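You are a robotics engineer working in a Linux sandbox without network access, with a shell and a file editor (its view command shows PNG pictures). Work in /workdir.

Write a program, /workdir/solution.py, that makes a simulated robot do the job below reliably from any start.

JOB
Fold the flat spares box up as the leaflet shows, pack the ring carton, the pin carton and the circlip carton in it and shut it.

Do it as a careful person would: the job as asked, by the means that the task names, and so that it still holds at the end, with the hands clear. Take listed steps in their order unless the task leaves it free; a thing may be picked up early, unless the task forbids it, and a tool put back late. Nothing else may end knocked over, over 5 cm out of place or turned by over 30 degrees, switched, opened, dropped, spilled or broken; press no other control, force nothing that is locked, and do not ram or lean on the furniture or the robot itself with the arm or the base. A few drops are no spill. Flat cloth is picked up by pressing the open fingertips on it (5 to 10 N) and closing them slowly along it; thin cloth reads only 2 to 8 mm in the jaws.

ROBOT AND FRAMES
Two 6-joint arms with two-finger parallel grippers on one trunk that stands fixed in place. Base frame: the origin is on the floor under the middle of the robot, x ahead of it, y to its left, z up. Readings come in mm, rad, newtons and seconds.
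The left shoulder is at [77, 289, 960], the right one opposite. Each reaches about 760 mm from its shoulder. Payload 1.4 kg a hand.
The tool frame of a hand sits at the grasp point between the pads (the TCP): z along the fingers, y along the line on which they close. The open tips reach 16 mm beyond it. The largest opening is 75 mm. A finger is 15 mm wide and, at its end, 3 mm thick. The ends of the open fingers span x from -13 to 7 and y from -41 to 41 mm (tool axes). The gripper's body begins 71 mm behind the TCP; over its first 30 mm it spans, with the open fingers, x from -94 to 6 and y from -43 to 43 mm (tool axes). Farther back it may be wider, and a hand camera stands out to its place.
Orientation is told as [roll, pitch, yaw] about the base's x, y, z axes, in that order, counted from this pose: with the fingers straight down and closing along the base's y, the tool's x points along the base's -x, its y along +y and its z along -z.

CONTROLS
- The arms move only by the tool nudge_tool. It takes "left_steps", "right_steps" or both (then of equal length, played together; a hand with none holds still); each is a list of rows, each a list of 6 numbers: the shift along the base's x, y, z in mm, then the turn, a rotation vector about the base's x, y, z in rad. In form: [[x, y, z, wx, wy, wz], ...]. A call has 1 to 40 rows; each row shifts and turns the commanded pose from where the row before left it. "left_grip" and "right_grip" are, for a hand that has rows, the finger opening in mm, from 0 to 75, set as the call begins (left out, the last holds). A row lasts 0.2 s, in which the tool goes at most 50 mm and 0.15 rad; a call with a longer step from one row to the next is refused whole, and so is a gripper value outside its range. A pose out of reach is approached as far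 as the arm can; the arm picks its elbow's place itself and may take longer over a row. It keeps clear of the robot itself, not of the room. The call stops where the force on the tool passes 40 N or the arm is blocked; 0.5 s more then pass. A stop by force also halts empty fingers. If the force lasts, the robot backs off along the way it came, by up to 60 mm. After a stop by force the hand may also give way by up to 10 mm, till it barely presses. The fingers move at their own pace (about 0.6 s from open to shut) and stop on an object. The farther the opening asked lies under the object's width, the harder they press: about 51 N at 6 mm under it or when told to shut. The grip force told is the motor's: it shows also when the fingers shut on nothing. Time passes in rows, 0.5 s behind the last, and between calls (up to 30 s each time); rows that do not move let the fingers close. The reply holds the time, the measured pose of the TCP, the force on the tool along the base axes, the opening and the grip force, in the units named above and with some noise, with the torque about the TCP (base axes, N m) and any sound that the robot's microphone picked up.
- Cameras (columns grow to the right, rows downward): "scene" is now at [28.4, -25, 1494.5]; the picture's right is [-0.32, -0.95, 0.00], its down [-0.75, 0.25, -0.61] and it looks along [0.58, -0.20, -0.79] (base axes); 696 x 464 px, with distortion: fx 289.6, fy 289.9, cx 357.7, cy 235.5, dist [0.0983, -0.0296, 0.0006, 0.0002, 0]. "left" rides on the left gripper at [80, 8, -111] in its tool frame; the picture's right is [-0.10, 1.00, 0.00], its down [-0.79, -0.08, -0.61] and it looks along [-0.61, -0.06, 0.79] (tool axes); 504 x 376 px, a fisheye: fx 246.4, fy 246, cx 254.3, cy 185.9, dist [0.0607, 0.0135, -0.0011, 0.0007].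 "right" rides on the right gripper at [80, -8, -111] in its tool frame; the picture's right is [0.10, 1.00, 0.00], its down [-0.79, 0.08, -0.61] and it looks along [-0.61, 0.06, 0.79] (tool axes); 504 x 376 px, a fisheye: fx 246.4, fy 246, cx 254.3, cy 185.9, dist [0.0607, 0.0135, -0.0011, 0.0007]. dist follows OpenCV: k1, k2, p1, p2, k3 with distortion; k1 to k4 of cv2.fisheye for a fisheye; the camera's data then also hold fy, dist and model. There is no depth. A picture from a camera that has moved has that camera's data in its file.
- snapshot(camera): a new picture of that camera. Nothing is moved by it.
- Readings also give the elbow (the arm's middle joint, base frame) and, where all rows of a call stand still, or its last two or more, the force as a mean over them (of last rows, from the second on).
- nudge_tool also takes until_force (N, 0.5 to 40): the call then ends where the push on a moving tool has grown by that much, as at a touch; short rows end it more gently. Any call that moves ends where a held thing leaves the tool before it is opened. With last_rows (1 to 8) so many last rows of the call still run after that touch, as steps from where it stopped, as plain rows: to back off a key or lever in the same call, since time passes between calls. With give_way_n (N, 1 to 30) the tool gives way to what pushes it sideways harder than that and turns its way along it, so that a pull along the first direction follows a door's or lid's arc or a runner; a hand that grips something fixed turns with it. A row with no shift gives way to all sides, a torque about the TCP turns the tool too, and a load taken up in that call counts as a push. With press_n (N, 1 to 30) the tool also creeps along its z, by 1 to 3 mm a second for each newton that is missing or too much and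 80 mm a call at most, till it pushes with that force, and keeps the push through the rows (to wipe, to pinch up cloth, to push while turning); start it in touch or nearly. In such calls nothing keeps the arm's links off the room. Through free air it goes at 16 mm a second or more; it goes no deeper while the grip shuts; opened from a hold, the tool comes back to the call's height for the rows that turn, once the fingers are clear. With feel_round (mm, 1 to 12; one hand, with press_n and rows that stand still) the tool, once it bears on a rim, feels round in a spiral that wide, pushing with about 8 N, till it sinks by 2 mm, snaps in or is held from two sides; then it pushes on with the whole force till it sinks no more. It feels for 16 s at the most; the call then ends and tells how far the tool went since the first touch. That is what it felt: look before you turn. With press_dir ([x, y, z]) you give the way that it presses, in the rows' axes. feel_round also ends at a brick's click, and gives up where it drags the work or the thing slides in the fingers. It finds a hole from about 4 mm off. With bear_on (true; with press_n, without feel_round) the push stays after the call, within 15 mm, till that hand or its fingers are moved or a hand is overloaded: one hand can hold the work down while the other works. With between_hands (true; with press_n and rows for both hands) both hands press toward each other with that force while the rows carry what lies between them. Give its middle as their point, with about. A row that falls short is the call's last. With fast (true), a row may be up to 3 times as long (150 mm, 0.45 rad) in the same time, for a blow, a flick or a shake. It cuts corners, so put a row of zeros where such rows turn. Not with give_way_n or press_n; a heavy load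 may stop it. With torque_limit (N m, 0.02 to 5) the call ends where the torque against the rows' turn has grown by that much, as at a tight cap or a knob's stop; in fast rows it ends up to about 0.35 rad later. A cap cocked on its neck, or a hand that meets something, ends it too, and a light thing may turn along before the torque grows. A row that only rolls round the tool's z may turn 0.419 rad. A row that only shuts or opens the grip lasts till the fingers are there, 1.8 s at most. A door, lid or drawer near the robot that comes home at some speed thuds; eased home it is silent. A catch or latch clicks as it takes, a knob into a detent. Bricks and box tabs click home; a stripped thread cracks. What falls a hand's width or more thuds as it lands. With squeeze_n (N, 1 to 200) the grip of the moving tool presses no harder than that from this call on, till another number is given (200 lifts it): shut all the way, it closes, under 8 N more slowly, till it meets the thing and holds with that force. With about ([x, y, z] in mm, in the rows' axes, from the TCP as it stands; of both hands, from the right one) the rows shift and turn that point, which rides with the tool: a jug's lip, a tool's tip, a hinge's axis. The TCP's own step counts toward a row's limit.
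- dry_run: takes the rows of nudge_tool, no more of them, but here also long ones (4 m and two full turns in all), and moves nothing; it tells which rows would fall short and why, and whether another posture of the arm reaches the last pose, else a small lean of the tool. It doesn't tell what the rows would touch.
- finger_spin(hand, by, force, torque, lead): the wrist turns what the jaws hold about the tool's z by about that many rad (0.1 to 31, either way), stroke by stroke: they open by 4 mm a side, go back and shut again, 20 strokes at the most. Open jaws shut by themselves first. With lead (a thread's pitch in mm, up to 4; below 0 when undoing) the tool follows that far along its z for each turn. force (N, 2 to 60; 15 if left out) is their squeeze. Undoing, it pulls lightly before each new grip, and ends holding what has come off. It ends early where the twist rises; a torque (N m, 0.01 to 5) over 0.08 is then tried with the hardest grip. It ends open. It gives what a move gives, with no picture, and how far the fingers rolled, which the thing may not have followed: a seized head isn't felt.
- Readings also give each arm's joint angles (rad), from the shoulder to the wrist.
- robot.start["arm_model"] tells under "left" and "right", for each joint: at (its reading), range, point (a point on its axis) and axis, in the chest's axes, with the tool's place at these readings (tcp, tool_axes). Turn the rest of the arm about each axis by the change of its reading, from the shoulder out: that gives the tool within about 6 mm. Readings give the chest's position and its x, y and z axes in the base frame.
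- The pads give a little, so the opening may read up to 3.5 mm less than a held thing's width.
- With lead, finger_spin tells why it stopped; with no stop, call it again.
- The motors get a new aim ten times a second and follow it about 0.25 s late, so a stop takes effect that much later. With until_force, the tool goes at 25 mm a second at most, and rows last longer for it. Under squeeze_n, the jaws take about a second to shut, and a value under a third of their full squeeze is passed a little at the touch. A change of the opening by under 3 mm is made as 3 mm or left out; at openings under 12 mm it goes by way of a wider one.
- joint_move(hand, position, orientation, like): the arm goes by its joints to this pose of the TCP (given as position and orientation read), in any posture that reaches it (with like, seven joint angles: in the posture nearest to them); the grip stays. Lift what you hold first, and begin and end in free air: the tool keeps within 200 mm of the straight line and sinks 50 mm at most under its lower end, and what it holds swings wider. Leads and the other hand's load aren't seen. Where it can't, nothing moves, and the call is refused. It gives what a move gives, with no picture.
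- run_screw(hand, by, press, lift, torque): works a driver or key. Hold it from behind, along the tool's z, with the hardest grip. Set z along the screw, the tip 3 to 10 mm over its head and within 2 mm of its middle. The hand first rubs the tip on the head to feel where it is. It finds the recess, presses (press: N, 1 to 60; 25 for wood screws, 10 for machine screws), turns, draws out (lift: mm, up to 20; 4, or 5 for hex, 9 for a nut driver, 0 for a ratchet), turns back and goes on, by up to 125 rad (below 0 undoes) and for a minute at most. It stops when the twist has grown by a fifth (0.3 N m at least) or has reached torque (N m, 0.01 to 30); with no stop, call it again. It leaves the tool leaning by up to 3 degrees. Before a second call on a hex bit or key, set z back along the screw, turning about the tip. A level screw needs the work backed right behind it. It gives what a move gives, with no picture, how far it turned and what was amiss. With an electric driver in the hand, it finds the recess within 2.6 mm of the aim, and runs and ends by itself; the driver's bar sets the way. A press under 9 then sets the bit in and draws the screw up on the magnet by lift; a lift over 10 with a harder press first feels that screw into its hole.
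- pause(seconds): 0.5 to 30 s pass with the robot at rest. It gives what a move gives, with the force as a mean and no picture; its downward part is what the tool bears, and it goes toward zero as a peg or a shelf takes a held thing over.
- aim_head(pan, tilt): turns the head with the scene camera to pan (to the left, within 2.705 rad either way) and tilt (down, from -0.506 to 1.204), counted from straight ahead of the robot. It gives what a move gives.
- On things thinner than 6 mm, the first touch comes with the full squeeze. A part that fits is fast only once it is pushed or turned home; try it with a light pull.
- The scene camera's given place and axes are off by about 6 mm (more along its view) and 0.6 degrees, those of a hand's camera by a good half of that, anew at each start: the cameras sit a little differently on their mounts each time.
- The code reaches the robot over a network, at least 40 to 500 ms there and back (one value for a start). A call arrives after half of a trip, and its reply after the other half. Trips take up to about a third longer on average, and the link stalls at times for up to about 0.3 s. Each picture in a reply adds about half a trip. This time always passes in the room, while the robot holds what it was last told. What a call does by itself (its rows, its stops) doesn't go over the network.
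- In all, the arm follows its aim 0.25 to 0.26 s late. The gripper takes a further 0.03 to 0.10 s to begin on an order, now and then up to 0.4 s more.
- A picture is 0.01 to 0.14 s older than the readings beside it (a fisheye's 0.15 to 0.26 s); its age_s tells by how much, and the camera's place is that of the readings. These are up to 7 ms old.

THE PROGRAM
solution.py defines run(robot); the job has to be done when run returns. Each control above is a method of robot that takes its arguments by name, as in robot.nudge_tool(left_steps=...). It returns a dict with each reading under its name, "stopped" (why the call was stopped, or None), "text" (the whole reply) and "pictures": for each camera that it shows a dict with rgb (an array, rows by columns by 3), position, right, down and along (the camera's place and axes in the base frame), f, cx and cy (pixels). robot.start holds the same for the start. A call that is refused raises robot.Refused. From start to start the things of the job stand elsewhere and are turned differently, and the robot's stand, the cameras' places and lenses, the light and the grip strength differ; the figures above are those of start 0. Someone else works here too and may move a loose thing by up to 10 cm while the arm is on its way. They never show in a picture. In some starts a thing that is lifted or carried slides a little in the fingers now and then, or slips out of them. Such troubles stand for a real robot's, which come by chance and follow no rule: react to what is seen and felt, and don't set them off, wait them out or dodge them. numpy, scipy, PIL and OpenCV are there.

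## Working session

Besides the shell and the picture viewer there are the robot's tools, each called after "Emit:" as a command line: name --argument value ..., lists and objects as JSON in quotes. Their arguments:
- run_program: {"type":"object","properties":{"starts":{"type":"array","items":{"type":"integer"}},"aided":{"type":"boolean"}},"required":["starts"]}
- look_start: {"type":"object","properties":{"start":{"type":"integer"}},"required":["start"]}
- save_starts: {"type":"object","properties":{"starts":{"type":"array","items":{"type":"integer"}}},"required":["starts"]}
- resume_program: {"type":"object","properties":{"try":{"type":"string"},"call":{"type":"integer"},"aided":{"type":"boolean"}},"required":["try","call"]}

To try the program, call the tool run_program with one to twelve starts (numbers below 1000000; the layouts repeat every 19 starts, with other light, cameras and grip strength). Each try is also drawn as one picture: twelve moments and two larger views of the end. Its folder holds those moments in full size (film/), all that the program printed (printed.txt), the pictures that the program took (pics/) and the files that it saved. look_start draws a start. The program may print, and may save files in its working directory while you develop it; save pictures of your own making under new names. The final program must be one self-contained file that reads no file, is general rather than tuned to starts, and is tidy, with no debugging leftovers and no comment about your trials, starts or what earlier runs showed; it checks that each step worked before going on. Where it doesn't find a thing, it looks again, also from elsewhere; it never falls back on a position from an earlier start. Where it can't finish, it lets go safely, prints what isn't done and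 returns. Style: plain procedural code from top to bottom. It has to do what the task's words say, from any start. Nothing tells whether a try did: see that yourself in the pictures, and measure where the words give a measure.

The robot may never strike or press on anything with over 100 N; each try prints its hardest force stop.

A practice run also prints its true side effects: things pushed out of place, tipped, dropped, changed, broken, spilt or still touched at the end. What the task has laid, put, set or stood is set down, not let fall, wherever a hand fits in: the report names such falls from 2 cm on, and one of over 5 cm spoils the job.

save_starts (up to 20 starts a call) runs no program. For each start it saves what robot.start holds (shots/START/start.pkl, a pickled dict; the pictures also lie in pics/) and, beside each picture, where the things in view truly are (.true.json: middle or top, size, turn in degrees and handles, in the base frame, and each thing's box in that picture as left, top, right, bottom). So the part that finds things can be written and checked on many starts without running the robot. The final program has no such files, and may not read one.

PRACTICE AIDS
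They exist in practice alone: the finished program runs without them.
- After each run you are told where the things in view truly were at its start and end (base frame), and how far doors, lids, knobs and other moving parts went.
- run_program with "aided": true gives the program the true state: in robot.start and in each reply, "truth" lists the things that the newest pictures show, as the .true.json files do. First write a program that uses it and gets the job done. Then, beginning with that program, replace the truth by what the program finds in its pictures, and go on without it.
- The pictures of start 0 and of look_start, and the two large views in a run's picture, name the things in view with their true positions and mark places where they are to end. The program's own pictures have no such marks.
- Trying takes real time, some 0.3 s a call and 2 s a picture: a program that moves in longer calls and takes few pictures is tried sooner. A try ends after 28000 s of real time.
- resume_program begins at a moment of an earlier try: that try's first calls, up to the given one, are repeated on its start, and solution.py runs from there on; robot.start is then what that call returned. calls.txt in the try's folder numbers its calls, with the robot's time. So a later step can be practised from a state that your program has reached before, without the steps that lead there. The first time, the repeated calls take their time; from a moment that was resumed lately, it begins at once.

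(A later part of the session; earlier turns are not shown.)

```bash
cd /workdir && cat src/h_hold.py src/i_fold.py src/i_pry.py
```

```text
# ---------------------------------------------------------------- holding the box down

HOLD_FORCE = 16.0
HOLD_SPOTS = {"floor": grid_points([-64, -32, 0, 32, 64], [-40, -20, 0, 20, 40], [HALF_CARD]),
              "front": grid_points([-50, -25, 0, 25, 50], [-68], [24]),
              "rim": grid_points([-50, -25, 0, 25, 50], [-69], [49.6])}
NO_PLAN = SimpleNamespace(total=14.0)


def claw_points(opening, sides=(1, -1)):
    """Points along the edges of the fingers' ends."""
    z = np.r_[np.arange(16, 6, -0.5), np.arange(6, -26, -1.5)]
    back, front, thick = (np.interp(-z, -FINGER[:, 0], FINGER[:, k]) for k in (1, 2, 3))
    edges = [np.stack([x, y, z], 1) for x in (back, front) for y in (0 * thick, thick)]
    edges += [np.array([[x, y, 16] for x in np.linspace(-5, 6, 12) for y in (0, 1.25, 2.5)])]
    return np.vstack([(np.vstack(edges) + [0, opening / 2, 0]) * [1, side, 1] for side in sides])


def lowest_point(rot, opening=0.0):
    """The tool's point that is lowest at each of these rotations."""
    points = claw_points(opening)
    points = points[points[:, 2] == 16]
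    return points[turned(rot, points)[..., 2].argmin(-1)]


def hold_choices(job, hand, support, stages):
    """Ways in which the hand could press on the floor, or pinch the front wall, while the box goes through stages."""
    spots = HOLD_SPOTS[support]
    point = in_box(job, spots)
    if support == "floor":
        toward = bearing(hand, point.mean(0))
        twist, lean, sideways = grid_points([-1.5, -1, -0.5, 0, 0.5, 1, 1.5], [0, 0.2, 0.4, 0.55, 0.7, 0.85],
                                            [-0.5, -0.25, 0, 0.25, 0.5]).T
        rots = hand_rotation(toward + twist, np.hypot(lean, sideways), toward + np.arctan2(sideways, lean))
        square = tool_choices(box_heading(job, EY), [-24, -12, 0, 12, 24], np.arange(-36, 37, 12), [90, 270])
        rots, twist = np.concatenate([rots, square]), np.r_[twist, np.ones(len(square))]
        opening, force, touched, awkward = 0, HOLD_FORCE, (), 0.03 * twist ** 2
    elif support == "rim":
        rots = tool_choices(box_heading(job, EY), [14, 22, 30, 38], np.arange(-36, 37, 12), [90, 270])
        opening, force, touched, awkward = 0, HOLD_FORCE, FRONT_PANELS, 0
    else:
        rots = tool_choices(box_heading(job, EY), [0], np.arange(-40, 41, 10), [90, 270])
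        opening, force, touched, awkward = PINCH_OPENING, HOLD_FORCE / 2, FRONT_PANELS, 0
    positions = point[:, None] - np.einsum("nij,nj->ni", rots, lowest_point(rots))
    spot, pick = np.divmod(np.arange(len(spots) * len(rots)), len(rots))
    rated = path_costs(job, hand, positions.reshape(-1, 1, 3), rots[pick][:, None], opening, [], -force * EZ)
    spot, pick = spot[rated.keep], pick[rated.keep]
    choices = SimpleNamespace(spots=spots[spot], rots=rots[pick], balls=rated.balls[:, 0], aimed=rated.aimed[:, 0],
                              costs=rated.costs + 0.4 + (1 + rots[:, 2, 2] + awkward)[pick])
    arm = job.arms[hand]
    if arm.holds is not None and np.linalg.norm(spots - arm.holds, axis=1).min() < 1:
        present = dict(spots=arm.holds, rots=np.zeros((3, 3)), balls=present_balls(job, hand), costs=job.variety,
                       aimed=aimed_balls(hand, arm.aim, np.zeros(3), 0)[0])
        for key, value in present.items():
            setattr(choices, key, np.concatenate([getattr(choices, key), [value]]))
    gaps = card_gaps(stages[0], choices.balls, touched, FINGER_SIDE != 0)
    for poses in stages[1:]:
        still = ["~" + p.name for p, a, b in zip(PANELS, poses, stages[0]) if np.allclose(a[1], b[1])]
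        gaps = np.minimum(gaps, card_gaps(poses, choices.balls, [*touched, *still], FINGER_SIDE != 0))
    choices.costs += crowding((gaps / np.where(FINGER_SIDE != 0, 1.0, 1.5)).min(-1, initial=99), 4, 14)
    return choices


def hold_strain(job, spots, points, forces):
    """How near the floor, held at each of the spots, comes to tipping or turning under forces at points."""
    box = box_pose(job.x)
    points, forces = local(box, points), forces @ box[1]
    down = HOLD_FORCE - forces[:, 2]
    centres = (HOLD_FORCE * spots[:, None] - forces[:, 2:] * points + forces * points[:, 2:]) / down[:, None]
    twists = np.cross(points - spots[:, None], forces)[..., 2] / down
    return (crowding(-outside(PANELS[0], centres).max(1), 5, 45)
            + 0.5 * (np.abs(twists).max(1) / 20) ** 2)


def best_few(rated, count):
    """Indices into rated of its cheapest candidates whose hands lie well apart."""
    costs, picks = rated.costs.copy(), []
    body = rated.balls[:, rated.balls.shape[1] // 2, [CAMERA_BALL, CAMERA_BALL - 1]].reshape(len(costs), 6)
    while len(picks) < count and len(costs) and costs.min() < 10:
        picks.append(costs.argmin())
        costs[np.linalg.norm(body - body[picks[-1]], axis=1) < 75] = np.inf
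    return picks


def retry_cost(job, hand, at, rot):
    """What it costs to go about a move as in the attempts that failed."""
    return sum(0.4 * np.array_equal(failed.at, at) + 0.4 * (np.linalg.norm(turn_between(failed.rot, rot)) < 0.3)
               for failed in job.tried if failed.hand == hand)


def pair_up(job, options, support, stages):
    """Picks the best of the working hand's options that leaves the other hand a way to hold the support down."""
    choices, best = {}, NO_PLAN
    for option in options:
        option.cost += retry_cost(job, option.hand, option.at, option.rot)
    for option in sorted(options, key=lambda o: o.cost):
        if option.cost >= best.total:
            break
        helper = OTHER[option.hand]
        if helper not in choices:
            choices[helper] = hold_choices(job, helper, support, stages)
        holds = choices[helper]
        if len(holds.costs) == 0:
            continue
        costs = holds.costs + (support == "floor") * hold_strain(job, holds.spots, option.points, option.forces)
        for few in np.array_split(np.argsort(costs)[:720], 12):
            few = few[option.cost + costs[few] < best.total]
            if len(few) == 0:
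                break
            totals = option.cost + costs[few] + crowding(arms_gap(holds.balls[few], option.balls), 20, 50)
            few, totals = few[totals < best.total], totals[totals < best.total]
            totals += crowding(arms_gap(holds.aimed[few], option.aimed), 14, 30)
            if len(few) and totals.min() < best.total:
                pick, best = few[totals.argmin()], option
                best.total, best.support, best.spot, best.hold_rot = totals.min(), support, holds.spots[pick], holds.rots[pick]
    return best


def press_down(job, hand, spot, rot):
    """Holds the box down with the shut fingers of one hand."""
    tip = lowest_point(rot)
    if job.arms[hand].holds is not None:
        stand_off(job, hand)
    travel(job, hand, at_tip(in_box(job, spot) + 22 * EZ, rot, tip), 0)
    if spot[2] > HALF_CARD:
        glance(job, hand)
        settle(job, hand, at_tip(in_box(job, spot) + 16 * EZ, rot, tip), tip)
    path = line(tool_pose(job, hand), at_tip(in_box(job, spot), rot, tip), tip=tip, rows=4)
    path = joined(path, *[(path[0][-1:], path[1][-1:])] * 7)
    job.arms[hand].holds = spot
    rising = [0, 0, 0, 0.03, 0.08, 0.15, 0.3, 0.5, 0.7, 0.87, 1]
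    if follow(job, {hand: path}, pushes={hand: np.outer(rising, -HOLD_FORCE * EZ)}):
        raise Failed(f"the {hand} hand could not hold the box down")


def pinch_wall(job, hand, spot, rot):
    """Takes a standing wall between the jaws."""
    tip = lowest_point(rot) * [1, 0, 1]
    if job.arms[hand].holds is not None:
        stand_off(job, hand)
    pose = at_tip(in_box(job, spot), rot, tip)
    travel(job, hand, (pose[0] - rot[:, 2] * 45 / -rot[2, 2], rot), PINCH_OPENING)
    glance(job, hand)
    slide(job, hand, at_tip(in_box(job, spot), rot, tip), 12)
    job.arms[hand].holds = spot
    thinnest, thickest = (5, 14) if job.locked else (0.7, 6)
    if not thinnest < shut_jaws(job, hand, 32) < thickest:
        raise Failed(f"the {hand} hand missed a wall of the box")


def make_room(job, hand, pose):
    """Parks the other hand if it is in the way of this pose."""
    balls = arm_balls(hand, motor_joints(job, hand, *pose)[0], *pose, 0)
    if arms_gap(balls, present_balls(job, OTHER[hand])) < 45:
        park(job, OTHER[hand])


def take_hold(job, plan):
    """Puts the helping hand where the plan wants it, if it is not there yet."""
    helper = OTHER[plan.hand]
    if job.arms[plan.hand].holds is not None:
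        stand_off(job, plan.hand)
    if not plan.hold_rot.any():
        return
    make_room(job, helper, at_tip(in_box(job, plan.spot), plan.hold_rot))
    if plan.support == "front":
        pinch_wall(job, helper, plan.spot, plan.hold_rot)
        through(job, helper, [tool_pose(job, helper)[0] - EZ] * 4, plan.hold_rot, np.zeros(3),
                np.outer([0.1, 0.2, 0.35, 0.5], -HOLD_FORCE * EZ))
    else:
        press_down(job, helper, plan.spot, plan.hold_rot)
    job.arms[helper].hold_aim = job.arms[helper].aim.copy()


# ---------------------------------------------------------------- bending creases

CREASE_MOMENT = 0.92  # N mm for each mm of crease, while it yields
KEPT_SHARE = 0.58     # of the angle at which a crease is held for some seconds


def crease_moment(name):
    panel = PANELS[INDEX[name]]
    on_crease = panel.corners[np.abs((panel.corners - panel.point[:2]) @ panel.way[:2]) < 0.1]
    return CREASE_MOMENT * np.linalg.norm(on_crease[0] - on_crease[-1])


def lever(name, spot):
    """Distance on the flat blank from a crease to a spot."""
    panel = PANELS[INDEX[name]]
    return (spot - panel.point[:2]) @ panel.way[:2]


def crease_angle(poses, k):
    panel = PANELS[k]
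    way = poses[panel.parent][1].T @ poses[k][1] @ panel.way
    return np.arctan2(way[2], way @ panel.way)


def push_along(job, plan, track, stride, most, stray):
    """Pushes a panel along a track, a stride (mm) at a time, and harder (by most N at most) while the finger trails.

    The track has points of the plan's tip, the forces there and the panel's normals. It ends where the finger
    is more than stray off the track. Returns the index reached and the last force.
    """
    fine = np.linspace(0, len(track.points) - 1, 400)
    points = between(track.points, fine)
    length = np.r_[0, np.cumsum(np.linalg.norm(np.diff(points, axis=0), axis=1))]
    at, extra, steer, stalls = 0, 0.0, np.zeros(3), 0
    for _ in range(int(length[-1] / stride) + 8):
        goal = min(np.searchsorted(length, length[at] + stride), len(fine) - 1)
        rows = np.linspace(fine[at], fine[goal], 5)[1:]
        forces = between(track.forces, rows) + extra * between(track.normals, rows) + steer
        rots = turn(between(getattr(track, "turns", 0 * track.points), rows)) @ plan.rot
        through(job, plan.hand, between(track.points, rows), rots, plan.tip, forces, forces)
        here = tip_place(job, plan.hand, plan.tip)
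        before, at = at, np.linalg.norm(points - here, axis=1).argmin()
        stalled = length[at] < length[before] + 1
        stalls = stalls + (stalled and (extra >= most or length[at] > length[-1] - 5))
        if np.linalg.norm(here - points[at]) > stray or length[at] > length[-1] - 1.5 or stalls > 1:
            break
        extra = np.clip(extra + 0.13 * (length[goal] - length[at] - 1) + 0.6 * stalled, -1, most)
        steer = np.clip(steer + track.steering * (points[at] - here), -2, 2)
    return fine[at], forces[-1]


def pad_foot(rots, inward):
    """For open fingers, the outer of which stands on the table: the tool's point at the foot of its pad."""
    sides = -np.sign(rots[:, :, 1] @ inward)
    points = np.einsum("nij,nkj->nki", rots, claw_points(WIDE, [1]) * np.stack([1 + 0 * sides, sides, 1 + 0 * sides], 1)[:, None])
    heights = points[..., 2] - points[..., 2].min(1, keepdims=True)
    rows = np.arange(len(rots))
    pick = np.where(heights <= 2.5, points @ inward, -np.inf).argmax(1)
    return np.einsum("nji,nj->ni", rots, points[rows, pick] - heights[rows, pick, None] * EZ)


def lift_arc(job, lift, spot, shares):
    """The track of an edge's lower corner at shares of a lift, with the stages and the ways out."""
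    rises = lift.rise * np.asarray(shares, float)
    angles = fold(job, lift.crease) + rises
    giving = np.minimum(rises / (12 * DEG), 1) + 0.25 * np.maximum(rises / (12 * DEG) - 1, 0) ** 0.7
    stages = [folded(job, {lift.crease: angle, **{name: fold(job, name) + most * give for name, most in lift.giving.items()}})
              for angle, give in zip(angles, giving)]
    points = np.array([place(poses[INDEX[lift.panel]], [*spot, -HALF_CARD]) for poses in stages])
    crease, pose = PANELS[INDEX[lift.crease]], stages[0][INDEX[lift.crease]]
    axis = pose[1] @ crease.axis
    normals = unit(np.cross(axis, points - place(pose, crease.point)))
    ways = np.cross(normals, axis)
    need = crease_moment(lift.crease) / lever(lift.crease, spot)
    bending = need * np.interp(rises, [0, 0.2, 0.6], [0, 1, 1.15])
    thrust = max(3.2 + 1.7 * need, 6.5) + 0.5 * min(job.variety, 2) + 0 * angles
    if points[0, 2] > table_height(job) + 3.5:
        thrust = np.interp(angles, [0.5, 1.1], [2.2 + 0.9 * need, 1.0 + 0.3 * need])
    return SimpleNamespace(stages=stages, points=points, ways=ways, normals=normals, steering=0.0, angles=angles,
                           depth=np.clip(points[0, 2] - table_height(job), 0, 11),
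                           forces=bending[:, None] * normals - thrust[:, None] * ways)


def plan_lift(job, lift):
    options = []
    for spot in lift.spots:
        arc = lift_arc(job, lift, spot, [0, 0, 0.35, 0.7, 1])
        stages, points, ways, forces = arc.stages, arc.points - arc.depth * EZ, arc.ways, arc.forces
        points[0], forces[0] = points[0] + 10 * ways[0] + 20 * EZ, 0
        # The hand is turned a little, so that the lowest corner of the pad meets the edge first.
        askew, lean = grid_points([0, 6, 13], np.arange(-45, 46, 9), [0])[:, :2].T
        choices = np.concatenate([tool_choices(heading_of(-ways[0]) + a * DEG * np.sign(b), [6, 9, 14], [b], [90, 270], False)
                                  for a, b in zip(askew, lean)])
        awkward = np.repeat(0.06 * np.abs(askew - 6), 6) + 2 * (1 + choices[:, 2, 2]) + 8 * np.abs(choices[:, 2, 1]) - 0.8
        tips = pad_foot(choices, -ways[0])
        rots = np.repeat(choices[:, None], len(points), 1)
        positions = points - np.einsum("nkij,nj->nki", rots, tips)
        for hand in HANDS:
            rated = path_costs(job, hand, positions, rots, WIDE, stages, forces, [lift.panel])
            rated.costs += awkward[rated.keep]
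            options += [SimpleNamespace(hand=hand, cost=rated.costs[i], balls=rated.balls[i], aimed=rated.aimed[i],
                                        rot=choices[rated.keep[i]], tip=tips[rated.keep[i]], at=spot,
                                        points=points[1:], forces=forces[1:]) for i in best_few(rated, 5)]
    return pair_up(job, options, lift.support, stages[1:])


def touch_down(job, hand, point, rot, tip):
    """Lowers a fingertip at a point of the table till it sinks no more. Returns whether it met anything."""
    through(job, hand, [point + up * EZ for up in (13, 8, 4, 1, -2)], rot, tip, rest=1)
    for depth in (6, 10, 14):
        before = tip_place(job, hand, tip)[2]
        through(job, hand, [point - (depth - 2) * EZ, point - depth * EZ], rot, tip)
        if before - tip_place(job, hand, tip)[2] < 1.0 and tip_place(job, hand, tip)[2] > point[2] - depth + 4:
            return True
    return False


def meet_edge(job, plan, arc):
    """Sets the outer fingertip down beside an edge and slides it home. Returns where it is, from the edge."""
    hand, rot, tip = plan.hand, plan.rot, plan.tip
    foot, out = arc.points[0] - arc.depth * EZ, unit(arc.ways[0] * [1, 1, 0])
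    if arc.depth > 10:
        through(job, hand, [foot + 8 * out + up * EZ for up in (14, 6, 2, 0)], rot, tip)
        on_table = False
    else:
        on_table = touch_down(job, hand, foot + 6 * out, rot, tip)
    here = tip_place(job, hand, tip)
    goal = np.r_[foot[:2], here[2] if on_table else max(here[2], foot[2] - 9)]
    share = np.minimum(np.arange(1, 9) / 5, 1)[:, None]
    forces = -2.5 * share * out
    if on_table:
        forces = between(np.array([-4 * EZ, -7 * out - 4.5 * EZ, arc.forces[0] - 1.5 * EZ]), [0, .3, .6, .8, 1, 1, 1.5, 2])
    through(job, hand, here + share * (goal - here), rot, tip, forces, forces)
    miss = tip_place(job, hand, tip) - arc.points[0]
    return miss - max(miss @ out - 2, 0) * out


def lift_edge(job, lift, plan):
    """Pushes the pad of an open finger against a low edge and carries it up by friction."""
    hand, rot, tip = plan.hand, plan.rot, plan.tip
    take_hold(job, plan)
    arc = lift_arc(job, lift, plan.at, [0])
    travel(job, hand, at_tip(arc.points[0] + 8 * unit(arc.ways[0] * [1, 1, 0]) + 20 * EZ, rot, tip), WIDE)
    glance(job, hand)
    arc = lift_arc(job, lift, plan.at, np.linspace(0, 1, 13))
    angles = arc.angles
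    arc.points = arc.points + meet_edge(job, plan, arc)
    reached, force = push_along(job, plan, arc, lift.stride * (1 if arc.depth < 3.5 else 1.5), 2.5,
                                6 + 0.7 * arc.depth)
    wait(job, 2)
    back = between(arc.points, reached * np.array([1, 0.9, 0.75, 0.6]))
    out = unit(arc.ways[0] * [1, 1, 0])
    leaving = [*back[:2], back[2] + 2 * out, back[3] + 9 * out, back[3] + 12 * out + 12 * EZ, back[3] + 12 * out + 28 * EZ]
    fading = np.outer([0.55, 0.25, 0, 0, 0, 0], force)
    through(job, hand, leaving, rot, tip, fading, fading, free=True)
    expect(job, lift.crease, max(angles[0], 0.6 * np.interp(reached, np.arange(13), angles) - 0.06), 14 * DEG)
    doubt(job, set(PANELS[INDEX[lift.panel]].line) - {INDEX[lift.crease]}, 2 * DEG)
    glance(job, hand)


def touch_positions(rots, points, edge_point, outward, push, depth):
    """Tool positions at which the finger (its points) reaches depth past a panel's edge and just touches it,
    and how far from its end it touches."""
    along = np.cross(outward, push)
    axis = rots[..., 2] - (rots[..., 2] @ along)[:, None] * along
    inward = np.where((axis @ push < 0)[:, None], unit(axis), -outward)
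    sideways = np.cross(along, -inward)
    cloud = turned(rots, points)
    deep, lead = np.einsum("cnj,cj->cn", cloud, inward), np.einsum("cnj,cj->cn", cloud, sideways)
    deepest = deep.max(1)
    counted = deep > deepest[:, None] - depth
    lead = np.where(counted, lead, -np.inf)
    near = np.exp((lead - lead.max(1, keepdims=True)) / 0.7)
    middle = (near * (cloud @ along)).sum(1) / near.sum(1)
    short = deepest - (near * deep).sum(1) / near.sum(1)
    return (edge_point + inward * (depth - deepest)[:, None] - sideways * (lead.max(1) + HALF_CARD)[:, None]
            - along * middle[:, None]), short


def stroke_stages(job, stroke, count):
    """The panels' poses at even steps of a stroke, and the size of its push at each."""
    angles = np.array([list(key.values()) for key in stroke.keys])
    length = np.r_[0, np.cumsum(np.abs(np.diff(angles, axis=0)).max(1) + 1e-6)]
    steps = np.linspace(0, length[-1], count)
    stages = [folded(job, {name: np.interp(s, length, angles[:, k]) for k, name in enumerate(stroke.keys[0])})
              for s in steps]
    return stages, np.interp(steps, length, stroke.pushes)


def stroke_path(job, stroke, spot, rots, points, stages, sizes):
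    """Tool positions and forces (candidate, stage) of a push on a panel."""
    positions, forces, shorts = [], [], []
    for poses, size in zip(stages, sizes):
        origin, axes = poses[INDEX[stroke.panel]]
        outward, push = axes @ stroke.outward, axes[:, 2]
        position, short = touch_positions(rots, points, place((origin, axes), [*spot, 0]), outward, push, stroke.depth)
        low = position[:, 2] + turned(rots, points[points[:, 2] == 16])[..., 2].min(1) - table_height(job)
        positions.append(position + np.maximum(4 - low, 0)[:, None] * EZ)
        slant = -(rots[..., 2] @ push) / np.maximum(-(rots[..., 2] @ outward) - 0.15, 0.01)
        forces.append(size * (push - np.clip(slant + 0.3, 0, stroke.thrust)[:, None] * outward))
        shorts.append(short)
    return np.stack(positions, 1), np.stack(forces, 1), np.stack(shorts, 1)


def entry_shift(stroke, stages, rots):
    """From where the finger first touches to where it waits, clear of the panel."""
    push = stages[0][INDEX[stroke.panel]][1][:, 2]
    across = push - (rots[..., 2] @ push)[..., None] * rots[..., 2]
    return -9 * unit(across * [1, 1, 0])


def plan_stroke(job, stroke):
    stages, sizes = stroke_stages(job, stroke, 5)
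    normals = np.array([poses[INDEX[stroke.panel]][1][:, 2] for poses in stages])
    choices = tool_choices(heading_of(normals.sum(0)), np.arange(-42, 43, 14), np.arange(-42, 43, 14), np.arange(0, 360, 30))
    points = claw_points(0)[::3]
    options = []
    for spot in stroke.spots:
        contacts = np.array([place(poses[INDEX[stroke.panel]], [*spot, 0]) for poses in stages])
        for hand in HANDS:
            near = choices[motor_joints(job, hand, contacts[2] - choices @ TIP, choices)[1] > -0.15]
            if len(near) == 0:
                continue
            positions, forces, shorts = stroke_path(job, stroke, spot, near, points, stages, sizes)
            waiting = positions[:, :1] + entry_shift(stroke, stages, near)[:, None] + 25 * EZ
            rated = path_costs(job, hand, np.concatenate([waiting, positions], 1),
                               np.repeat(near[:, None], len(stages) + 1, 1), 0, stages[:1] + stages,
                               np.concatenate([0 * waiting, forces], 1), [stroke.panel], FINGER_SIDE != 0)
            near, positions, forces = near[rated.keep], positions[rated.keep], forces[rated.keep]
            reach = np.linalg.norm(positions + (near @ TIP)[:, None] - contacts, axis=-1)
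            rated.costs += (1.5 * (1 + near[:, 2, 2]) + 0.12 * ((reach / stroke.depth - 1) ** 2).sum(1)
                            + 2 * np.maximum(-(near[:, :, 2] @ normals[:2].T) - 0.85, 0).sum(1)
                            + stroke.by_tip * (shorts[rated.keep, :2].mean(1) / stroke.depth
                                               + 3.3 * np.maximum(-(near[:, :, 2] @ normals[0]) - 0.25, 0)))
            options += [SimpleNamespace(hand=hand, cost=rated.costs[i], balls=rated.balls[i], aimed=rated.aimed[i],
                                        rot=near[i], tip=np.zeros(3), at=spot, points=contacts, forces=forces[i])
                        for i in best_few(rated, 6)]
    return pair_up(job, options, stroke.support, stages)


def play_stroke(job, stroke, plan):
    """Pushes a panel round with the shut fingers, holds it till the crease has set, and lets it come back."""
    hand, rot = plan.hand, plan.rot
    take_hold(job, plan)
    for last in (False, True):
        stages, sizes = stroke_stages(job, stroke, 20)
        positions, forces, _ = (a[0] for a in stroke_path(job, stroke, plan.at, rot[None], claw_points(0), stages, sizes))
        waiting = positions[0] + entry_shift(stroke, stages, rot)
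        if not last:
            travel(job, hand, (waiting + 25 * EZ, rot), 0)
            glance(job, hand)
    normals = np.array([poses[INDEX[stroke.panel]][1][:, 2] for poses in stages])
    forces *= np.minimum(np.arange(1, len(stages) + 1) / 3, 1)[:, None]
    through(job, hand, [waiting + 22 * EZ, waiting + 12 * EZ, waiting + 4 * EZ, waiting, positions[0]], rot, plan.tip)
    track = SimpleNamespace(points=positions, forces=forces, normals=normals, steering=0.08)
    reached, force = push_along(job, plan, track, stroke.stride, stroke.extra, 14)
    wait(job, 4)
    back = np.linspace(reached, stroke.back * reached, 10)[1:]
    fading = (force @ between(normals, reached)) * np.linspace(0.7, -0.3, len(back)).clip(0)
    points = between(positions, back) + np.outer(np.linspace(0, stroke.rise, len(back)), EZ)
    leaving = points[-1] - 5 * between(normals, back[-1]) * [1, 1, 0]
    fading = np.vstack([fading[:, None] * between(normals, back), np.zeros((3, 3))])
    through(job, hand, [*points, leaving, leaving + 12 * EZ, leaving + 26 * EZ], rot, plan.tip, fading, fading, free=True)
    held = np.interp(reached, np.arange(len(stages)), [crease_angle(poses, INDEX[stroke.panel]) for poses in stages])
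    expect(job, stroke.panel, max(fold(job, stroke.panel), KEPT_SHARE * held), 18 * DEG)
    doubt(job, PANELS[INDEX[stroke.panel]].line[:-1], 7 * DEG)
    doubt(job, [k for k, panel in enumerate(PANELS) if panel.parent == INDEX[stroke.panel]], 10 * DEG)
    glance(job, hand)


# ---------------------------------------------------------------- prying a flat edge off the table

PRY_FORCE, PRY_GAP = 22.0, 6.5


def pry_rots(job, move, level, tilts):
    """Rotations of a hand that tilts about the crease, from the one at which both fingertips are down."""
    return turn(np.outer(tilts, box_pose(job.x)[1] @ PANELS[INDEX[move.crease]].axis)) @ level


def pry_tips(job, move, rot, opening):
    """The fingertip that stands on the blank, and the one beyond its edge."""
    out = np.sign(rot[:, 1] @ box_pose(job.x)[1] @ PANELS[INDEX[move.crease]].way) * EY * opening / 2
    return lowest_point(rot) * [1, 0, 1] - out, lowest_point(rot) * [1, 0, 1] + out


def bearing_down(rots, point, shares):
    """Forces and moments with which shares of the prying force bear down at a point of the tool."""
    forces = np.outer(shares, -PRY_FORCE * EZ)
    return np.hstack([forces, np.cross(rots @ (point - TIP), forces)])


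def plan_pry(job, move):
    best, way, stages = NO_PLAN, PANELS[INDEX[move.crease]].way, [present_panels(job)] * 4
    for lean, twist, k in grid_points(np.arange(-40, 41, 8), [90, 270], range(len(move.spots))):
        rot = tool_choices(box_heading(job, -way) + 4 * DEG * np.sign(lean), [0], [lean], [twist], False)[0]
        spot, inner = move.spots[int(k)], pry_tips(job, move, rot, WIDE)[0]
        rots = np.array([pry_rots(job, move, rot, [-0.04, -0.04, top / 2, top]) for top in move.tops])
        pivot = in_box(job, [*spot, HALF_CARD] + (PRY_GAP - WIDE) * way)
        pushes = np.array([bearing_down(some, inner, [0, 1, 1, 1]) for some in rots])
        for hand in HANDS:
            rated = path_costs(job, hand, pivot + np.outer([25, 0, 0, 0], EZ) - rots @ inner, rots, WIDE, stages, pushes,
                               [move.panel])
            totals = (rated.costs + 2 * (move.tops[0] - move.tops[rated.keep]) + 3.4 * (lean != 0) + 3 * (1 + rot[2, 2])
                      + 0.3 * (k > 0) + retry_cost(job, hand, spot, rot))
            if totals.min(initial=99) < best.total:
                best = SimpleNamespace(hand=hand, total=totals.min(), rot=rot, at=spot,
                                       top=move.tops[rated.keep[totals.argmin()]])
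    return best


def pry_edge(job, move, plan):
    """With one fingertip pressed on the blank, takes an edge with the other and tilts the hand."""
    hand, arm, width = plan.hand, job.arms[plan.hand], lever(move.crease, plan.at)
    if arm.holds is not None:
        stand_off(job, hand)
    park(job, OTHER[hand])
    inner, outer = pry_tips(job, move, plan.rot, WIDE)
    rot = pry_rots(job, move, plan.rot, [-HALF_CARD * 2 / WIDE])[0]
    foot = [*plan.at, -HALF_CARD] + PRY_GAP * PANELS[INDEX[move.crease]].way
    travel(job, hand, at_tip(in_box(job, foot) + 20 * EZ, rot, outer), WIDE)
    glance(job, hand)
    through(job, hand, in_box(job, foot) + np.outer([14, 9, 5, 2, 0, 0, 0, 0, 0, 0], EZ), rot, outer,
            bearing_down(rot, (inner + outer) / 2, [0, 0, 0, 0, 0.05, 0.15, 0.3, 0.5, 0.75, 1]), rest=1)
    level, pivot = tool_pose(job, hand)[1], tip_place(job, hand, inner)
    through(job, hand, [pivot] * 2, level, inner, bearing_down(level, 0.85 * inner + 0.15 * outer, [1, 1]))
    arm.gripping = True
    send(job, {hand: arm.aim[None]}, {hand: width + 2}, rest=9, squeeze_n=move.squeeze)
    tilts = 1.04 * plan.top * np.clip(np.arange(-1, 22) / (plan.top / 0.09 + 1), 0, 1)
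    span = max(arm.opening - width, 0)
    openings = span * np.cos(tilts) + np.sqrt(width ** 2 - (span * np.sin(tilts)) ** 2)
    rots = pry_rots(job, move, level, tilts)
    points = [pivot + rot @ (inner - pry_tips(job, move, plan.rot, opening)[0]) for rot, opening in zip(rots, openings)]
    follow(job, {hand: (points - rots @ inner, rots)}, {hand: width + 1}, surge=60, squeeze_n=move.squeeze + 1,
           pushes={hand: bearing_down(rots, inner, np.full(len(rots), 1.1))})
    send(job, {hand: np.linspace(arm.aim, arm.q, 5)[1:]}, {hand: WIDE}, squeeze_n=200)
    stand_off(job, hand, 40)
    expect(job, move.crease, 0.5 * plan.top, 14 * DEG)
    loosen(job, 3)
    glance(job, hand)
```

```bash
cd /workdir && cat src/l_lid.py src/n_shut.py
```

```text
# ---------------------------------------------------------------- back wall, wings and flap

WING_STANDS = [(425, 45, 32), (430, 110, 45)]
ANY_GRIP = [(slant, up) for slant in (-30, -15, 0, 15, 30) for up in (1, -1)]


def grip_frames(spot, grips):
    """Tool poses in a panel's frame whose fingertips reach over its far edge to spot.

    Each grip is a slant (degrees) and the sign of the tool's y along the panel's normal.
    """
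    ways = [(-spin(2, slant * DEG) @ EY, up * EZ) for slant, up in grips]
    rots = np.array([np.column_stack([np.cross(up, way), up, way]) for way, up in ways])
    return np.array([*spot, 0]) - rots @ TIP, rots


def grip_path(stages, name, frames):
    """Tool poses (candidate, stage) that ride with a panel."""
    poses = [stage[INDEX[name]] for stage in stages]
    return np.stack([place(pose, frames[0]) for pose in poses], 1), np.stack([pose[1] @ frames[1] for pose in poses], 1)


def bending_wrench(job, poses, name, spot):
    """Force and moment at a spot of a panel that hold the creases between it and the floor at their angles."""
    point = place(poses[INDEX[name]], [*spot, 0])
    rows, moments = [], []
    for k in PANELS[INDEX[name]].line:
        panel, rest = PANELS[k], job.x[FOLDS][k - 1]
        axis = poses[k][1] @ panel.axis
        rows.append(np.r_[np.cross(axis, point - place(poses[k], panel.point)), 150 * axis])
        strain = (crease_angle(poses, k) - rest) / max(13 * DEG, 0.9 * rest)
        moments.append(crease_moment(panel.name) * np.clip(strain, -1, 1))
    return np.linalg.lstsq(np.array(rows), moments, rcond=0.02)[0] * [1, 1, 1, 150, 150, 150]


def key_stages(job, keys, count):
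    return stroke_stages(job, SimpleNamespace(keys=keys, pushes=np.zeros(len(keys))), count)[0]


def plan_grip(job, move):
    """Each of the move's ways lists crease angles: it is held at the last but one and let go at the last."""
    options = []
    for keys in move.ways:
        stages = key_stages(job, keys[:-1], 7) + [folded(job, keys[-1])]
        stages = stages[:1] + stages + stages[-1:]
        for spot in move.spots:
            frames = grip_frames(spot, move.grips)
            positions, rots = grip_path(stages, move.panel, frames)
            positions[:, [0, -1]] -= move.approach * rots[..., 2][:, [0, -1]]
            wrenches = np.array([bending_wrench(job, poses, move.panel, spot) for poses in stages])
            wrenches[-2:] = 0
            for hand in HANDS:
                rated = path_costs(job, hand, positions, rots, 3, stages, wrenches, move.touched, FINGER_SIDE != 0)
                options += [SimpleNamespace(hand=hand, cost=rated.costs[i] + 1 + rots[k, :, 2, 2].max(),
                                            balls=rated.balls[i], aimed=rated.aimed[i], rot=rots[k, 0], at=spot,
                                            frame=(frames[0][k:k + 1], frames[1][k:k + 1]), keys=list(keys),
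                                            points=positions[k] + rots[k] @ TIP, forces=wrenches[:, :3])
                            for i, k in enumerate(rated.keep)]
    return pair_up(job, options, move.support, stages)


def riding_path(move, plan, stages):
    positions, rots = grip_path(stages, move.panel, plan.frame)
    return positions[0], rots[0]


def turn_gripped(job, move, plan):
    """Shuts the jaws on a panel, turns it, holds it till its creases have set, turns it back and lets go."""
    hand = plan.hand
    stages = key_stages(job, plan.keys[:-1], 30)
    path = riding_path(move, plan, stages)
    wrenches = np.array([bending_wrench(job, poses, move.panel, plan.at) for poses in stages])
    job.arms[hand].gripping = True
    follow(job, {hand: (path[0][:1], path[1][:1])}, {hand: 0}, rest=8, squeeze_n=45)
    if not 0.7 < job.arms[hand].opening < 7:
        raise Failed(f"the {hand} hand missed the card")
    if follow(job, {hand: path}, pushes={hand: wrenches}) or job.arms[hand].opening < 0.7:
        raise Failed(f"the {hand} hand lost the card")
    for name, (angle, spread) in move.resting.items():
        expect(job, name, angle * DEG, spread * DEG)
    wait(job, 3)
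    path = riding_path(move, plan, key_stages(job, plan.keys[-2:], 12))
    follow(job, {hand: path}, pushes={hand: np.linspace(0.8, 0, 12)[:, None] * wrenches[-1]})
    open_jaws(job, hand, 26)
    position, rot = tool_pose(job, hand)
    slide(job, hand, (position - (move.approach + 5) * rot[:, 2], rot), 12)
    glance(job, hand)


def grip_and_turn(job, move, plan):
    hand = plan.hand
    take_hold(job, plan)
    position, rot = (a[0] for a in riding_path(move, plan, [present_panels(job)]))
    travel(job, hand, (position - move.approach * rot[:, 2], rot), 45)
    glance(job, hand)
    plan.keys[0] = {name: fold(job, name) for name in plan.keys[0]}
    pose = tuple(a[0] for a in riding_path(move, plan, [present_panels(job)]))
    slide(job, hand, pose, 10)
    settle(job, hand, pose)
    turn_gripped(job, move, plan)


def scoop_path(job, move, plan):
    """Tool positions by which the lower finger gets under the raised lid and lifts it into the jaws."""
    stages = key_stages(job, [{name: fold(job, name) for name in plan.keys[0]}, plan.keys[0]], 12)
    edge = np.array([place(poses[INDEX["flap"]], [plan.at[0], 292, 0]) for poses in stages])
    end, rot = (a[0] for a in riding_path(move, plan, stages[-1:]))
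    normal, steps = stages[-1][INDEX["lid"]][1][:, 2], np.arange(12)
    return (end + edge - edge[-1] + np.outer(np.interp(steps, [0, 2, 8, 11], [8, 22, 22, 0]), normal)
            - np.outer(np.interp(steps, [0, 3, 9], [34, 34, 0]), rot[:, 2])), rot, normal


def scoop_and_turn(job, move, plan):
    hand = plan.hand
    take_hold(job, plan)
    path, rot, normal = scoop_path(job, move, plan)
    travel(job, hand, (path[0] - 40 * rot[:, 2], rot), 48)
    glance(job, hand)
    path, rot, normal = scoop_path(job, move, plan)
    slide(job, hand, (path[0], rot), 12)
    through(job, hand, path[1:10], rot, np.zeros(3), np.outer(np.minimum(np.arange(9) / 3, 1), 0.9 * normal))
    turn_gripped(job, move, plan)


def angles_of(names, *rows):
    return [{name: angle * DEG for name, angle in zip(names, row)} for row in rows]


def lid_edge_move(job):
    return lift_move("lid", "flap", [(u, 292) for u in (0, -40, 40)], 40, {"back": 7 * DEG, "flap": 4 * DEG}, 45)


def back_move(job):
    ways = [angles_of(("back", "lid"), (max(10, fold(job, "back") / DEG), 42), (50, 32), (88, lid), (51, lid))
            for lid in (12, 4)]
    return SimpleNamespace(planner=plan_grip, player=scoop_and_turn, liked=FLAT_STANDS, fair=4.0, support="floor",
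                           panel="lid", ways=ways, spots=[(u, 234) for u in (-40, 0, 40)], grips=ANY_GRIP,
                           touched=["lid", "flap"], approach=20, resting={"back": (44, 12), "lid": (17, 12)})


def raise_back(job):
    for attempt in range(8):
        if fold(job, "back") > 33 * DEG:
            return
        low = place(present_panels(job)[INDEX["flap"]], [0, 292, 0])[2] < job.x[2] + 32
        try_move(job, lid_edge_move(job) if low else back_move(job), max(attempt - 1, 0))
    raise Failed("the back wall does not come up")


def hinge_move(job):
    """Bends the crease between the back wall and the lid, so that the wings stand high enough to be gripped."""
    back, lid = fold(job, "back") / DEG, fold(job, "lid") / DEG
    ways = [angles_of(("back", "lid"), (back, lid), (held, 60), (held, 36)) for held in (max(back, 44), 38)]
    return SimpleNamespace(planner=plan_grip, player=grip_and_turn, liked=FLAT_STANDS, fair=4.0, support="floor",
                           panel="lid", ways=ways, spots=[(u, 234) for u in (-40, 0, 40)], grips=ANY_GRIP,
                           touched=["lid", "flap"], approach=72, resting={"back": (42, 10), "lid": (32, 10)})


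def wing_move(job, s):
    name = "wing" + TAG[s]
    back, now = fold(job, "back") / DEG, fold(job, name) / DEG
    ways = [angles_of(("back", name), (back, now), (back + more, now + 40), (back + more, 157), (back + more, 91))
            for more in (0, -15, 15)]
    resting = {name: (89, 3), "back": (back, 12), "lid": (fold(job, "lid") / DEG, 6), "flap": (-8, 7)}
    return SimpleNamespace(planner=plan_grip, player=grip_and_turn, liked=WING_STANDS, fair=3.5, support="front",
                           panel=name, ways=ways, spots=[(s * 122, 220)], grips=[(-s * a, -s) for a in (0, 10, 20, 30)],
                           touched=[name, "lid", "~flap"], approach=45, resting=resting)


def flap_move(job):
    names = ("back", "lid", "flap")
    ways = [angles_of(names, [fold(job, name) / DEG for name in names], (back, 14, 102), (back, 14, 60))
            for back in (25, 15)]
    return SimpleNamespace(planner=plan_grip, player=grip_and_turn, liked=WING_STANDS + FLAT_STANDS, fair=4.0,
                           support="front", panel="flap", ways=ways, spots=[(u, 272) for u in (-20, 0, 20)],
                           grips=ANY_GRIP, touched=["flap"], approach=45,
                           resting={"flap": (57, 4), "back": (20, 14), "lid": (13, 7)})


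def fold_wings(job):
    for s in TAG:
        for attempt in range(5):
            if fold(job, "wing" + TAG[s]) > (81 if attempt < 3 else 76) * DEG:
                break
            if s < 0 and attempt % 2 == 0 and fold(job, "back") + fold(job, "lid") < 66 * DEG:
                try_move(job, hinge_move(job), attempt // 2)
            try_move(job, wing_move(job, s), attempt)
        else:
            raise Failed("a wing of the lid does not stay folded in")
    for attempt in range(5):
        if fold(job, "flap") > 43 * DEG:
            return
        try_move(job, flap_move(job), attempt)
    raise Failed("the lid's flap does not stay folded in")


# ---------------------------------------------------------------- shutting the lid

TUCK_LID = 64 * DEG  # the lid's angle at which the flap is pushed over the front wall


def lid_track(job, u, bases, count, every=1):
    """Tool poses (candidate, stage) in which the open hand's front finger brings the lid up and over till it is ajar."""
    back, lid = fold(job, "back") / DEG, fold(job, "lid") / DEG
    edge = place(present_panels(job)[INDEX["lid"]], [0, 252.6, 0])[2] - table_height(job)
    pitch = np.interp(edge, [60, 76], [-22, -36])
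    # Rows: back wall, lid and the hand's pitch in degrees, the finger's depth past the lid's edge, and its push.
    # The finger goes low early: from higher up it would bend the lid first, and the wings would jam on the back ears.
    rows = np.array([(back, lid, pitch, 22, 0.8), (max(45, back + 5), max(24, lid), -36, 75, 1.5),
                     (88, max(24, lid), -36, 80, 2.2), (90, max(52, lid + 3), -34, 70, 1.6)])
    table = between(rows, np.interp(np.linspace(*rows[[0, 3], :2].sum(1), count), rows[:, :2].sum(1), range(4)))
    stages = [folded(job, dict(back=row[0] * DEG, lid=row[1] * DEG)) for row in table]
    box = box_pose(job.x)[1]
    turns = table[:, 2:3] * DEG * box[:, 0]
    rots = turn(turns) @ bases[:, None]
    points = claw_points(WIDE, [-np.sign(bases[0, :, 1] @ box[:, 1])])[::every]
    lids = [poses[INDEX["lid"]] for poses in stages]
    positions = [touch_positions(rots[:, k], points, place(lid, [u, 252.6, 0]), lid[1][:, 1], lid[1][:, 2], table[k, 3])[0]
                 for k, lid in enumerate(lids)]
    normals = np.array([lid[1][:, 2] for lid in lids])
    return SimpleNamespace(stages=stages, points=np.stack(positions, 1), rots=rots, turns=turns, normals=normals,
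                           forces=table[:, 4:] * normals, steering=0.08)


def lid_stop(job, position, rot, angle):
    """The tool's position, in line with position, at which its rear finger stands just behind the back wall
    and its front finger holds the lid down to angle."""
    box = box_pose(job.x)
    claws = turned(box[1].T @ rot, claw_points(WIDE))
    front = claws[:, 1] < np.median(claws[:, 1])
    v = WALL_V + 5 - claws[~front, 1].min()
    out = np.array([0, np.cos(angle), np.sin(angle)])
    height = (HALF_CARD - ((claws[front] + [0, v - WALL_V, -WALL_H]) @ out).min()) / out[2]
    return place(box, [local(box, position)[0], v, height])


def tuck_track(job, u):
    """The track on which a fingertip pushes the flap upright."""
    back, lid, flap = (fold(job, name) for name in ("back", "lid", "flap"))
    stages = [folded(job, dict(flap=angle)) for angle in np.linspace(flap, 1.5 * np.pi - back - lid, 12)]
    inward = box_pose(job.x)[1][:, 1]
    points = np.array([place(poses[INDEX["flap"]], [u, 292, -HALF_CARD]) for poses in stages]) - 8 * EZ
    points[:, 2] = np.maximum(points[:, 2], job.x[2] + 55)
    return SimpleNamespace(points=np.vstack([points, points[-1] + 6 * inward]), normals=np.tile(inward, (13, 1)),
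                           forces=np.outer([*np.linspace(1, 3.5, 12), 4], inward), steering=0.08)


def tuck_choices(job, hand):
    inward = box_pose(job.x)[1][:, 1]
    rots = tool_choices(heading_of(inward), [15], np.arange(-36, 37, 12), [90, 270])
    tips = TIP + 2.5 * np.sign(rots[:, :, 1] @ inward)[:, None] * EY
    us = np.repeat([-20, 0, 20], len(rots))
    rots, tips = np.tile(rots, (3, 1, 1)), np.tile(tips, (3, 1))
    points = in_box(job, us[:, None, None] * EX + [[0, -100, 76], [0, -56, 62]])
    stages = [folded(job, dict(back=np.pi / 2, lid=TUCK_LID, flap=flap * DEG)) for flap in (57, 115)]
    rated = path_costs(job, hand, points - np.einsum("nij,nj->ni", rots, tips)[:, None], np.repeat(rots[:, None], 2, 1),
                       0, stages, 4 * inward, ("flap", "lid", *FRONT_PANELS), FINGER_SIDE != 0)
    rated.rots, rated.tips, rated.us = rots[rated.keep], tips[rated.keep], us[rated.keep]
    rated.costs += 1 + rated.rots[:, 2, 2] + 0.005 * np.abs(rated.us)
    return rated


def plan_shut(job, move):
    tucks, options = {hand: tuck_choices(job, hand) for hand in HANDS}, []
    touched = ["lid", "flap", "back", "back ear-", "back ear+"]
    for u, twist in grid_points([-30, 0, 30], [90, 270], [0])[:, :2]:
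        bases = tool_choices(box_heading(job, -EY), [0], np.arange(-30, 31, 10), [twist])
        track = lid_track(job, u, bases, 7, 3)
        start = track.points[:, :1] - 35 * track.rots[:, :1, :, 2] - 8 * track.normals[0]
        stops = [[lid_stop(job, position, rot, angle) for angle in (TUCK_LID, np.pi / 2)]
                 for position, rot in zip(track.points[:, -1], track.rots[:, -1])]
        positions, rots = np.concatenate([start, track.points, stops], 1), track.rots[:, [0, *range(7), 6, 6]]
        forces = np.vstack([np.zeros(3), track.forces, -2 * EZ, -6 * EZ])
        for hand in HANDS:
            rated = path_costs(job, hand, positions, rots, WIDE, track.stages[:1] + track.stages, forces, touched,
                               FINGER_SIDE != 0)
            rated.costs += 3 * (1 + bases[rated.keep, 2, 2]) + 0.003 * abs(u)
            tuck = tucks[OTHER[hand]]
            for i in best_few(rated, 6) if len(tuck.keep) else ():
                costs = (tuck.costs + crowding(arms_gap(tuck.balls, rated.balls[i, -2:]).min(1), 16, 40)
                         + crowding(arms_gap(tuck.aimed, rated.aimed[i, -2:]).min(1), 14, 30))
                k = costs.argmin()
                pusher = SimpleNamespace(hand=OTHER[hand], rot=tuck.rots[k], tip=tuck.tips[k], at=tuck.us[k])
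                options.append(SimpleNamespace(hand=hand, cost=rated.costs[i] + costs[k], balls=rated.balls[i, :-2],
                                               aimed=rated.aimed[i, :-2], rot=bases[rated.keep[i]], tip=np.zeros(3), at=u,
                                               points=track.points[0], forces=track.forces, pusher=pusher))
    return pair_up(job, options, "rim", track.stages)


def bring_lid_over(job, plan):
    hand = plan.hand
    track = lid_track(job, plan.at, plan.rot[None], 20)
    rot = track.rots[0, 0]
    travel(job, hand, (track.points[0, 0] - 35 * rot[:, 2] - 8 * track.normals[0], rot), WIDE)
    glance(job, hand)
    track = lid_track(job, plan.at, plan.rot[None], 20)
    track.points = track.points[0]
    slide(job, hand, (track.points[0] - 6 * track.normals[0], track.rots[0, 0]), 8)
    expect(job, "back", 70 * DEG, 15 * DEG)
    expect(job, "lid", 40 * DEG, 15 * DEG)
    if push_along(job, plan, track, 30, 1, 25)[0] < 17:
        raise Failed("the lid did not come over")
    plan.rot = track.rots[0, -1]
    expect(job, "back", 88 * DEG, 2 * DEG)
    expect(job, "lid", 52 * DEG, 5 * DEG)
    expect(job, "flap", min(fold(job, "flap"), 65 * DEG), 6 * DEG)


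def lower_lid(job, plan, angle, force):
    """Presses the lid down to an angle. Returns the force that it last took."""
    here, down = tool_pose(job, plan.hand)[0], np.tile(-EZ, (4, 1))
    goal = lid_stop(job, here, plan.rot, angle)
    track = SimpleNamespace(points=np.linspace([*goal[:2], here[2]], goal, 4), normals=down, forces=force * down, steering=0.05)
    expect(job, "lid", angle, 4 * DEG)
    return push_along(job, plan, track, 12, 4, 15)[1] if here[2] > goal[2] + 1 else force * down[0]


def set_lid_ajar(job, plan):
    """Holds the lid so high that the upright flap clears the front wall, and corrects it by eye."""
    force = lower_lid(job, plan, TUCK_LID, 1.6)
    for _ in range(4):
        glance(job, plan.pusher.hand)
        miss = fold(job, "back") + fold(job, "lid") - np.pi / 2 - TUCK_LID
        if abs(miss) < 2.5 * DEG:
            return
        goal = tool_pose(job, plan.hand)[0] + np.clip(70 * miss, -8, 14) * EZ
        through(job, plan.hand, [goal] * 2, plan.rot, plan.tip, [force] * 2, rest=1)
        expect(job, "lid", fold(job, "lid") - miss, 5 * DEG)
    glance(job, plan.pusher.hand)


def draw_back(job, hand, offsets):
    """Takes a hand off the box through offsets in the box frame, as far as it reaches."""
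    position, rot = tool_pose(job, hand)
    job.arms[hand].holds = None
    points = position + np.array(offsets) @ box_pose(job.x)[1].T
    reached = np.cumprod(motor_joints(job, hand, points, np.tile(rot, (len(points), 1, 1)))[1] > 0) > 0
    if reached.any():
        through(job, hand, points[reached], rot, np.zeros(3), free=True)
    if not reached.all():
        stand_off(job, hand, 20)


def tuck_flap(job, plan):
    """While one hand holds the lid ajar, the other pushes the flap upright and keeps it so till it is in the box."""
    pusher, holder = plan.pusher, job.arms[plan.hand]
    draw_back(job, pusher.hand, [(0, 0, 0), (0, -2, 3), (0, -14, 8), (0, -28, 16), (0, -40, 24)])
    travel(job, pusher.hand, at_tip(in_box(job, [pusher.at, -100, 76]), pusher.rot, pusher.tip))
    set_lid_ajar(job, plan)
    track = tuck_track(job, pusher.at)
    slide(job, pusher.hand, at_tip(track.points[0] - 5 * track.normals[0], pusher.rot, pusher.tip), 8, tip=pusher.tip)
    holder.holds, holder.hold_aim = np.zeros(3), holder.aim.copy()
    pusher.force = push_along(job, pusher, track, 9, 1.5, 12)[1]
    holder.holds = None
    reach = box_tip(job, pusher)[1]
    if reach < -60:
        raise Failed("the flap did not go over the front wall")
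    for angle, back in ((70, 2.5), (75, 4.25), (80, 5.5)):
        lean_on(job, pusher, [pusher.at, reach - back, 56], [0, 3.5, 0], 2)
        lower_lid(job, plan, angle * DEG, 4)
    draw_back(job, pusher.hand, [(0, -1, 0), (0, -5, 3), (0, -14, 10), (0, -25, 25)])


def shut_lid(job, move, plan):
    take_hold(job, plan)
    bring_lid_over(job, plan)
    tuck_flap(job, plan)
    lower_lid(job, plan, 92 * DEG, 5)
    wait(job, 3)
    draw_back(job, plan.hand, [(0, min(up, 10), up) for up in (1, 3, 5, 8, 11, 14, 18, 22, 35, 50)])
    for name, angle in (("back", 88), ("lid", 93), ("flap", 86)):
        expect(job, name, angle * DEG, 20 * DEG)


def is_shut(job):
    """With the hands clear, looks whether the lid lies on the box and hides the cartons."""
    let_go(job)
    doubt(job, PANELS[INDEX["flap"]].line, 20 * DEG)
    view = look_again(job)
    return (fold(job, "back") + fold(job, "lid") > 172 * DEG
            and not any(find_carton(job, view, name, job.x[:3], 90) for name in CARTON_SIZE))


def shut_box(job):
    move = SimpleNamespace(planner=plan_shut, player=shut_lid, liked=FLAT_STANDS + WING_STANDS, fair=1.8, panel="flap")
    for attempt in range(7):
        try_move(job, move, attempt)
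        if is_shut(job):
            return
        if attempt % 2 and min(fold(job, "flap") - 43 * DEG, fold(job, "wing-") - 76 * DEG, fold(job, "wing+") - 76 * DEG) < 0:
            fold_wings(job)
    raise Failed("the lid does not stay shut")


# ---------------------------------------------------------------- the job

STEPS = [("finding the flat box", survey),
         ("standing the side walls up", raise_sides),
         ("folding the ears in", fold_ears),
         ("raising the front wall", raise_front),
         ("rolling the inner wall over till its tabs click", lock_front),
         ("squaring the back ears", square_back_ears),
         ("raising the back wall", raise_back),
         ("folding the lid's wings and flap", fold_wings),
         ("packing the cartons", pack_cartons),
         ("shutting the lid", shut_box)]


def run(robot):
    job = new_job(robot)
    for k, (_, step) in enumerate(STEPS):
        try:
            step(job)
        except (Failed, robot.Refused) as trouble:
            print(f"Stopped, as {trouble}. Not done: {'; '.join(what for what, _ in STEPS[k:])}.")
            break
    else:
        print("The box is folded, packed and shut.")
    try:
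        let_go(job)
    except (Failed, robot.Refused) as trouble:
        print(f"The hands are not both clear, as {trouble}.")
```

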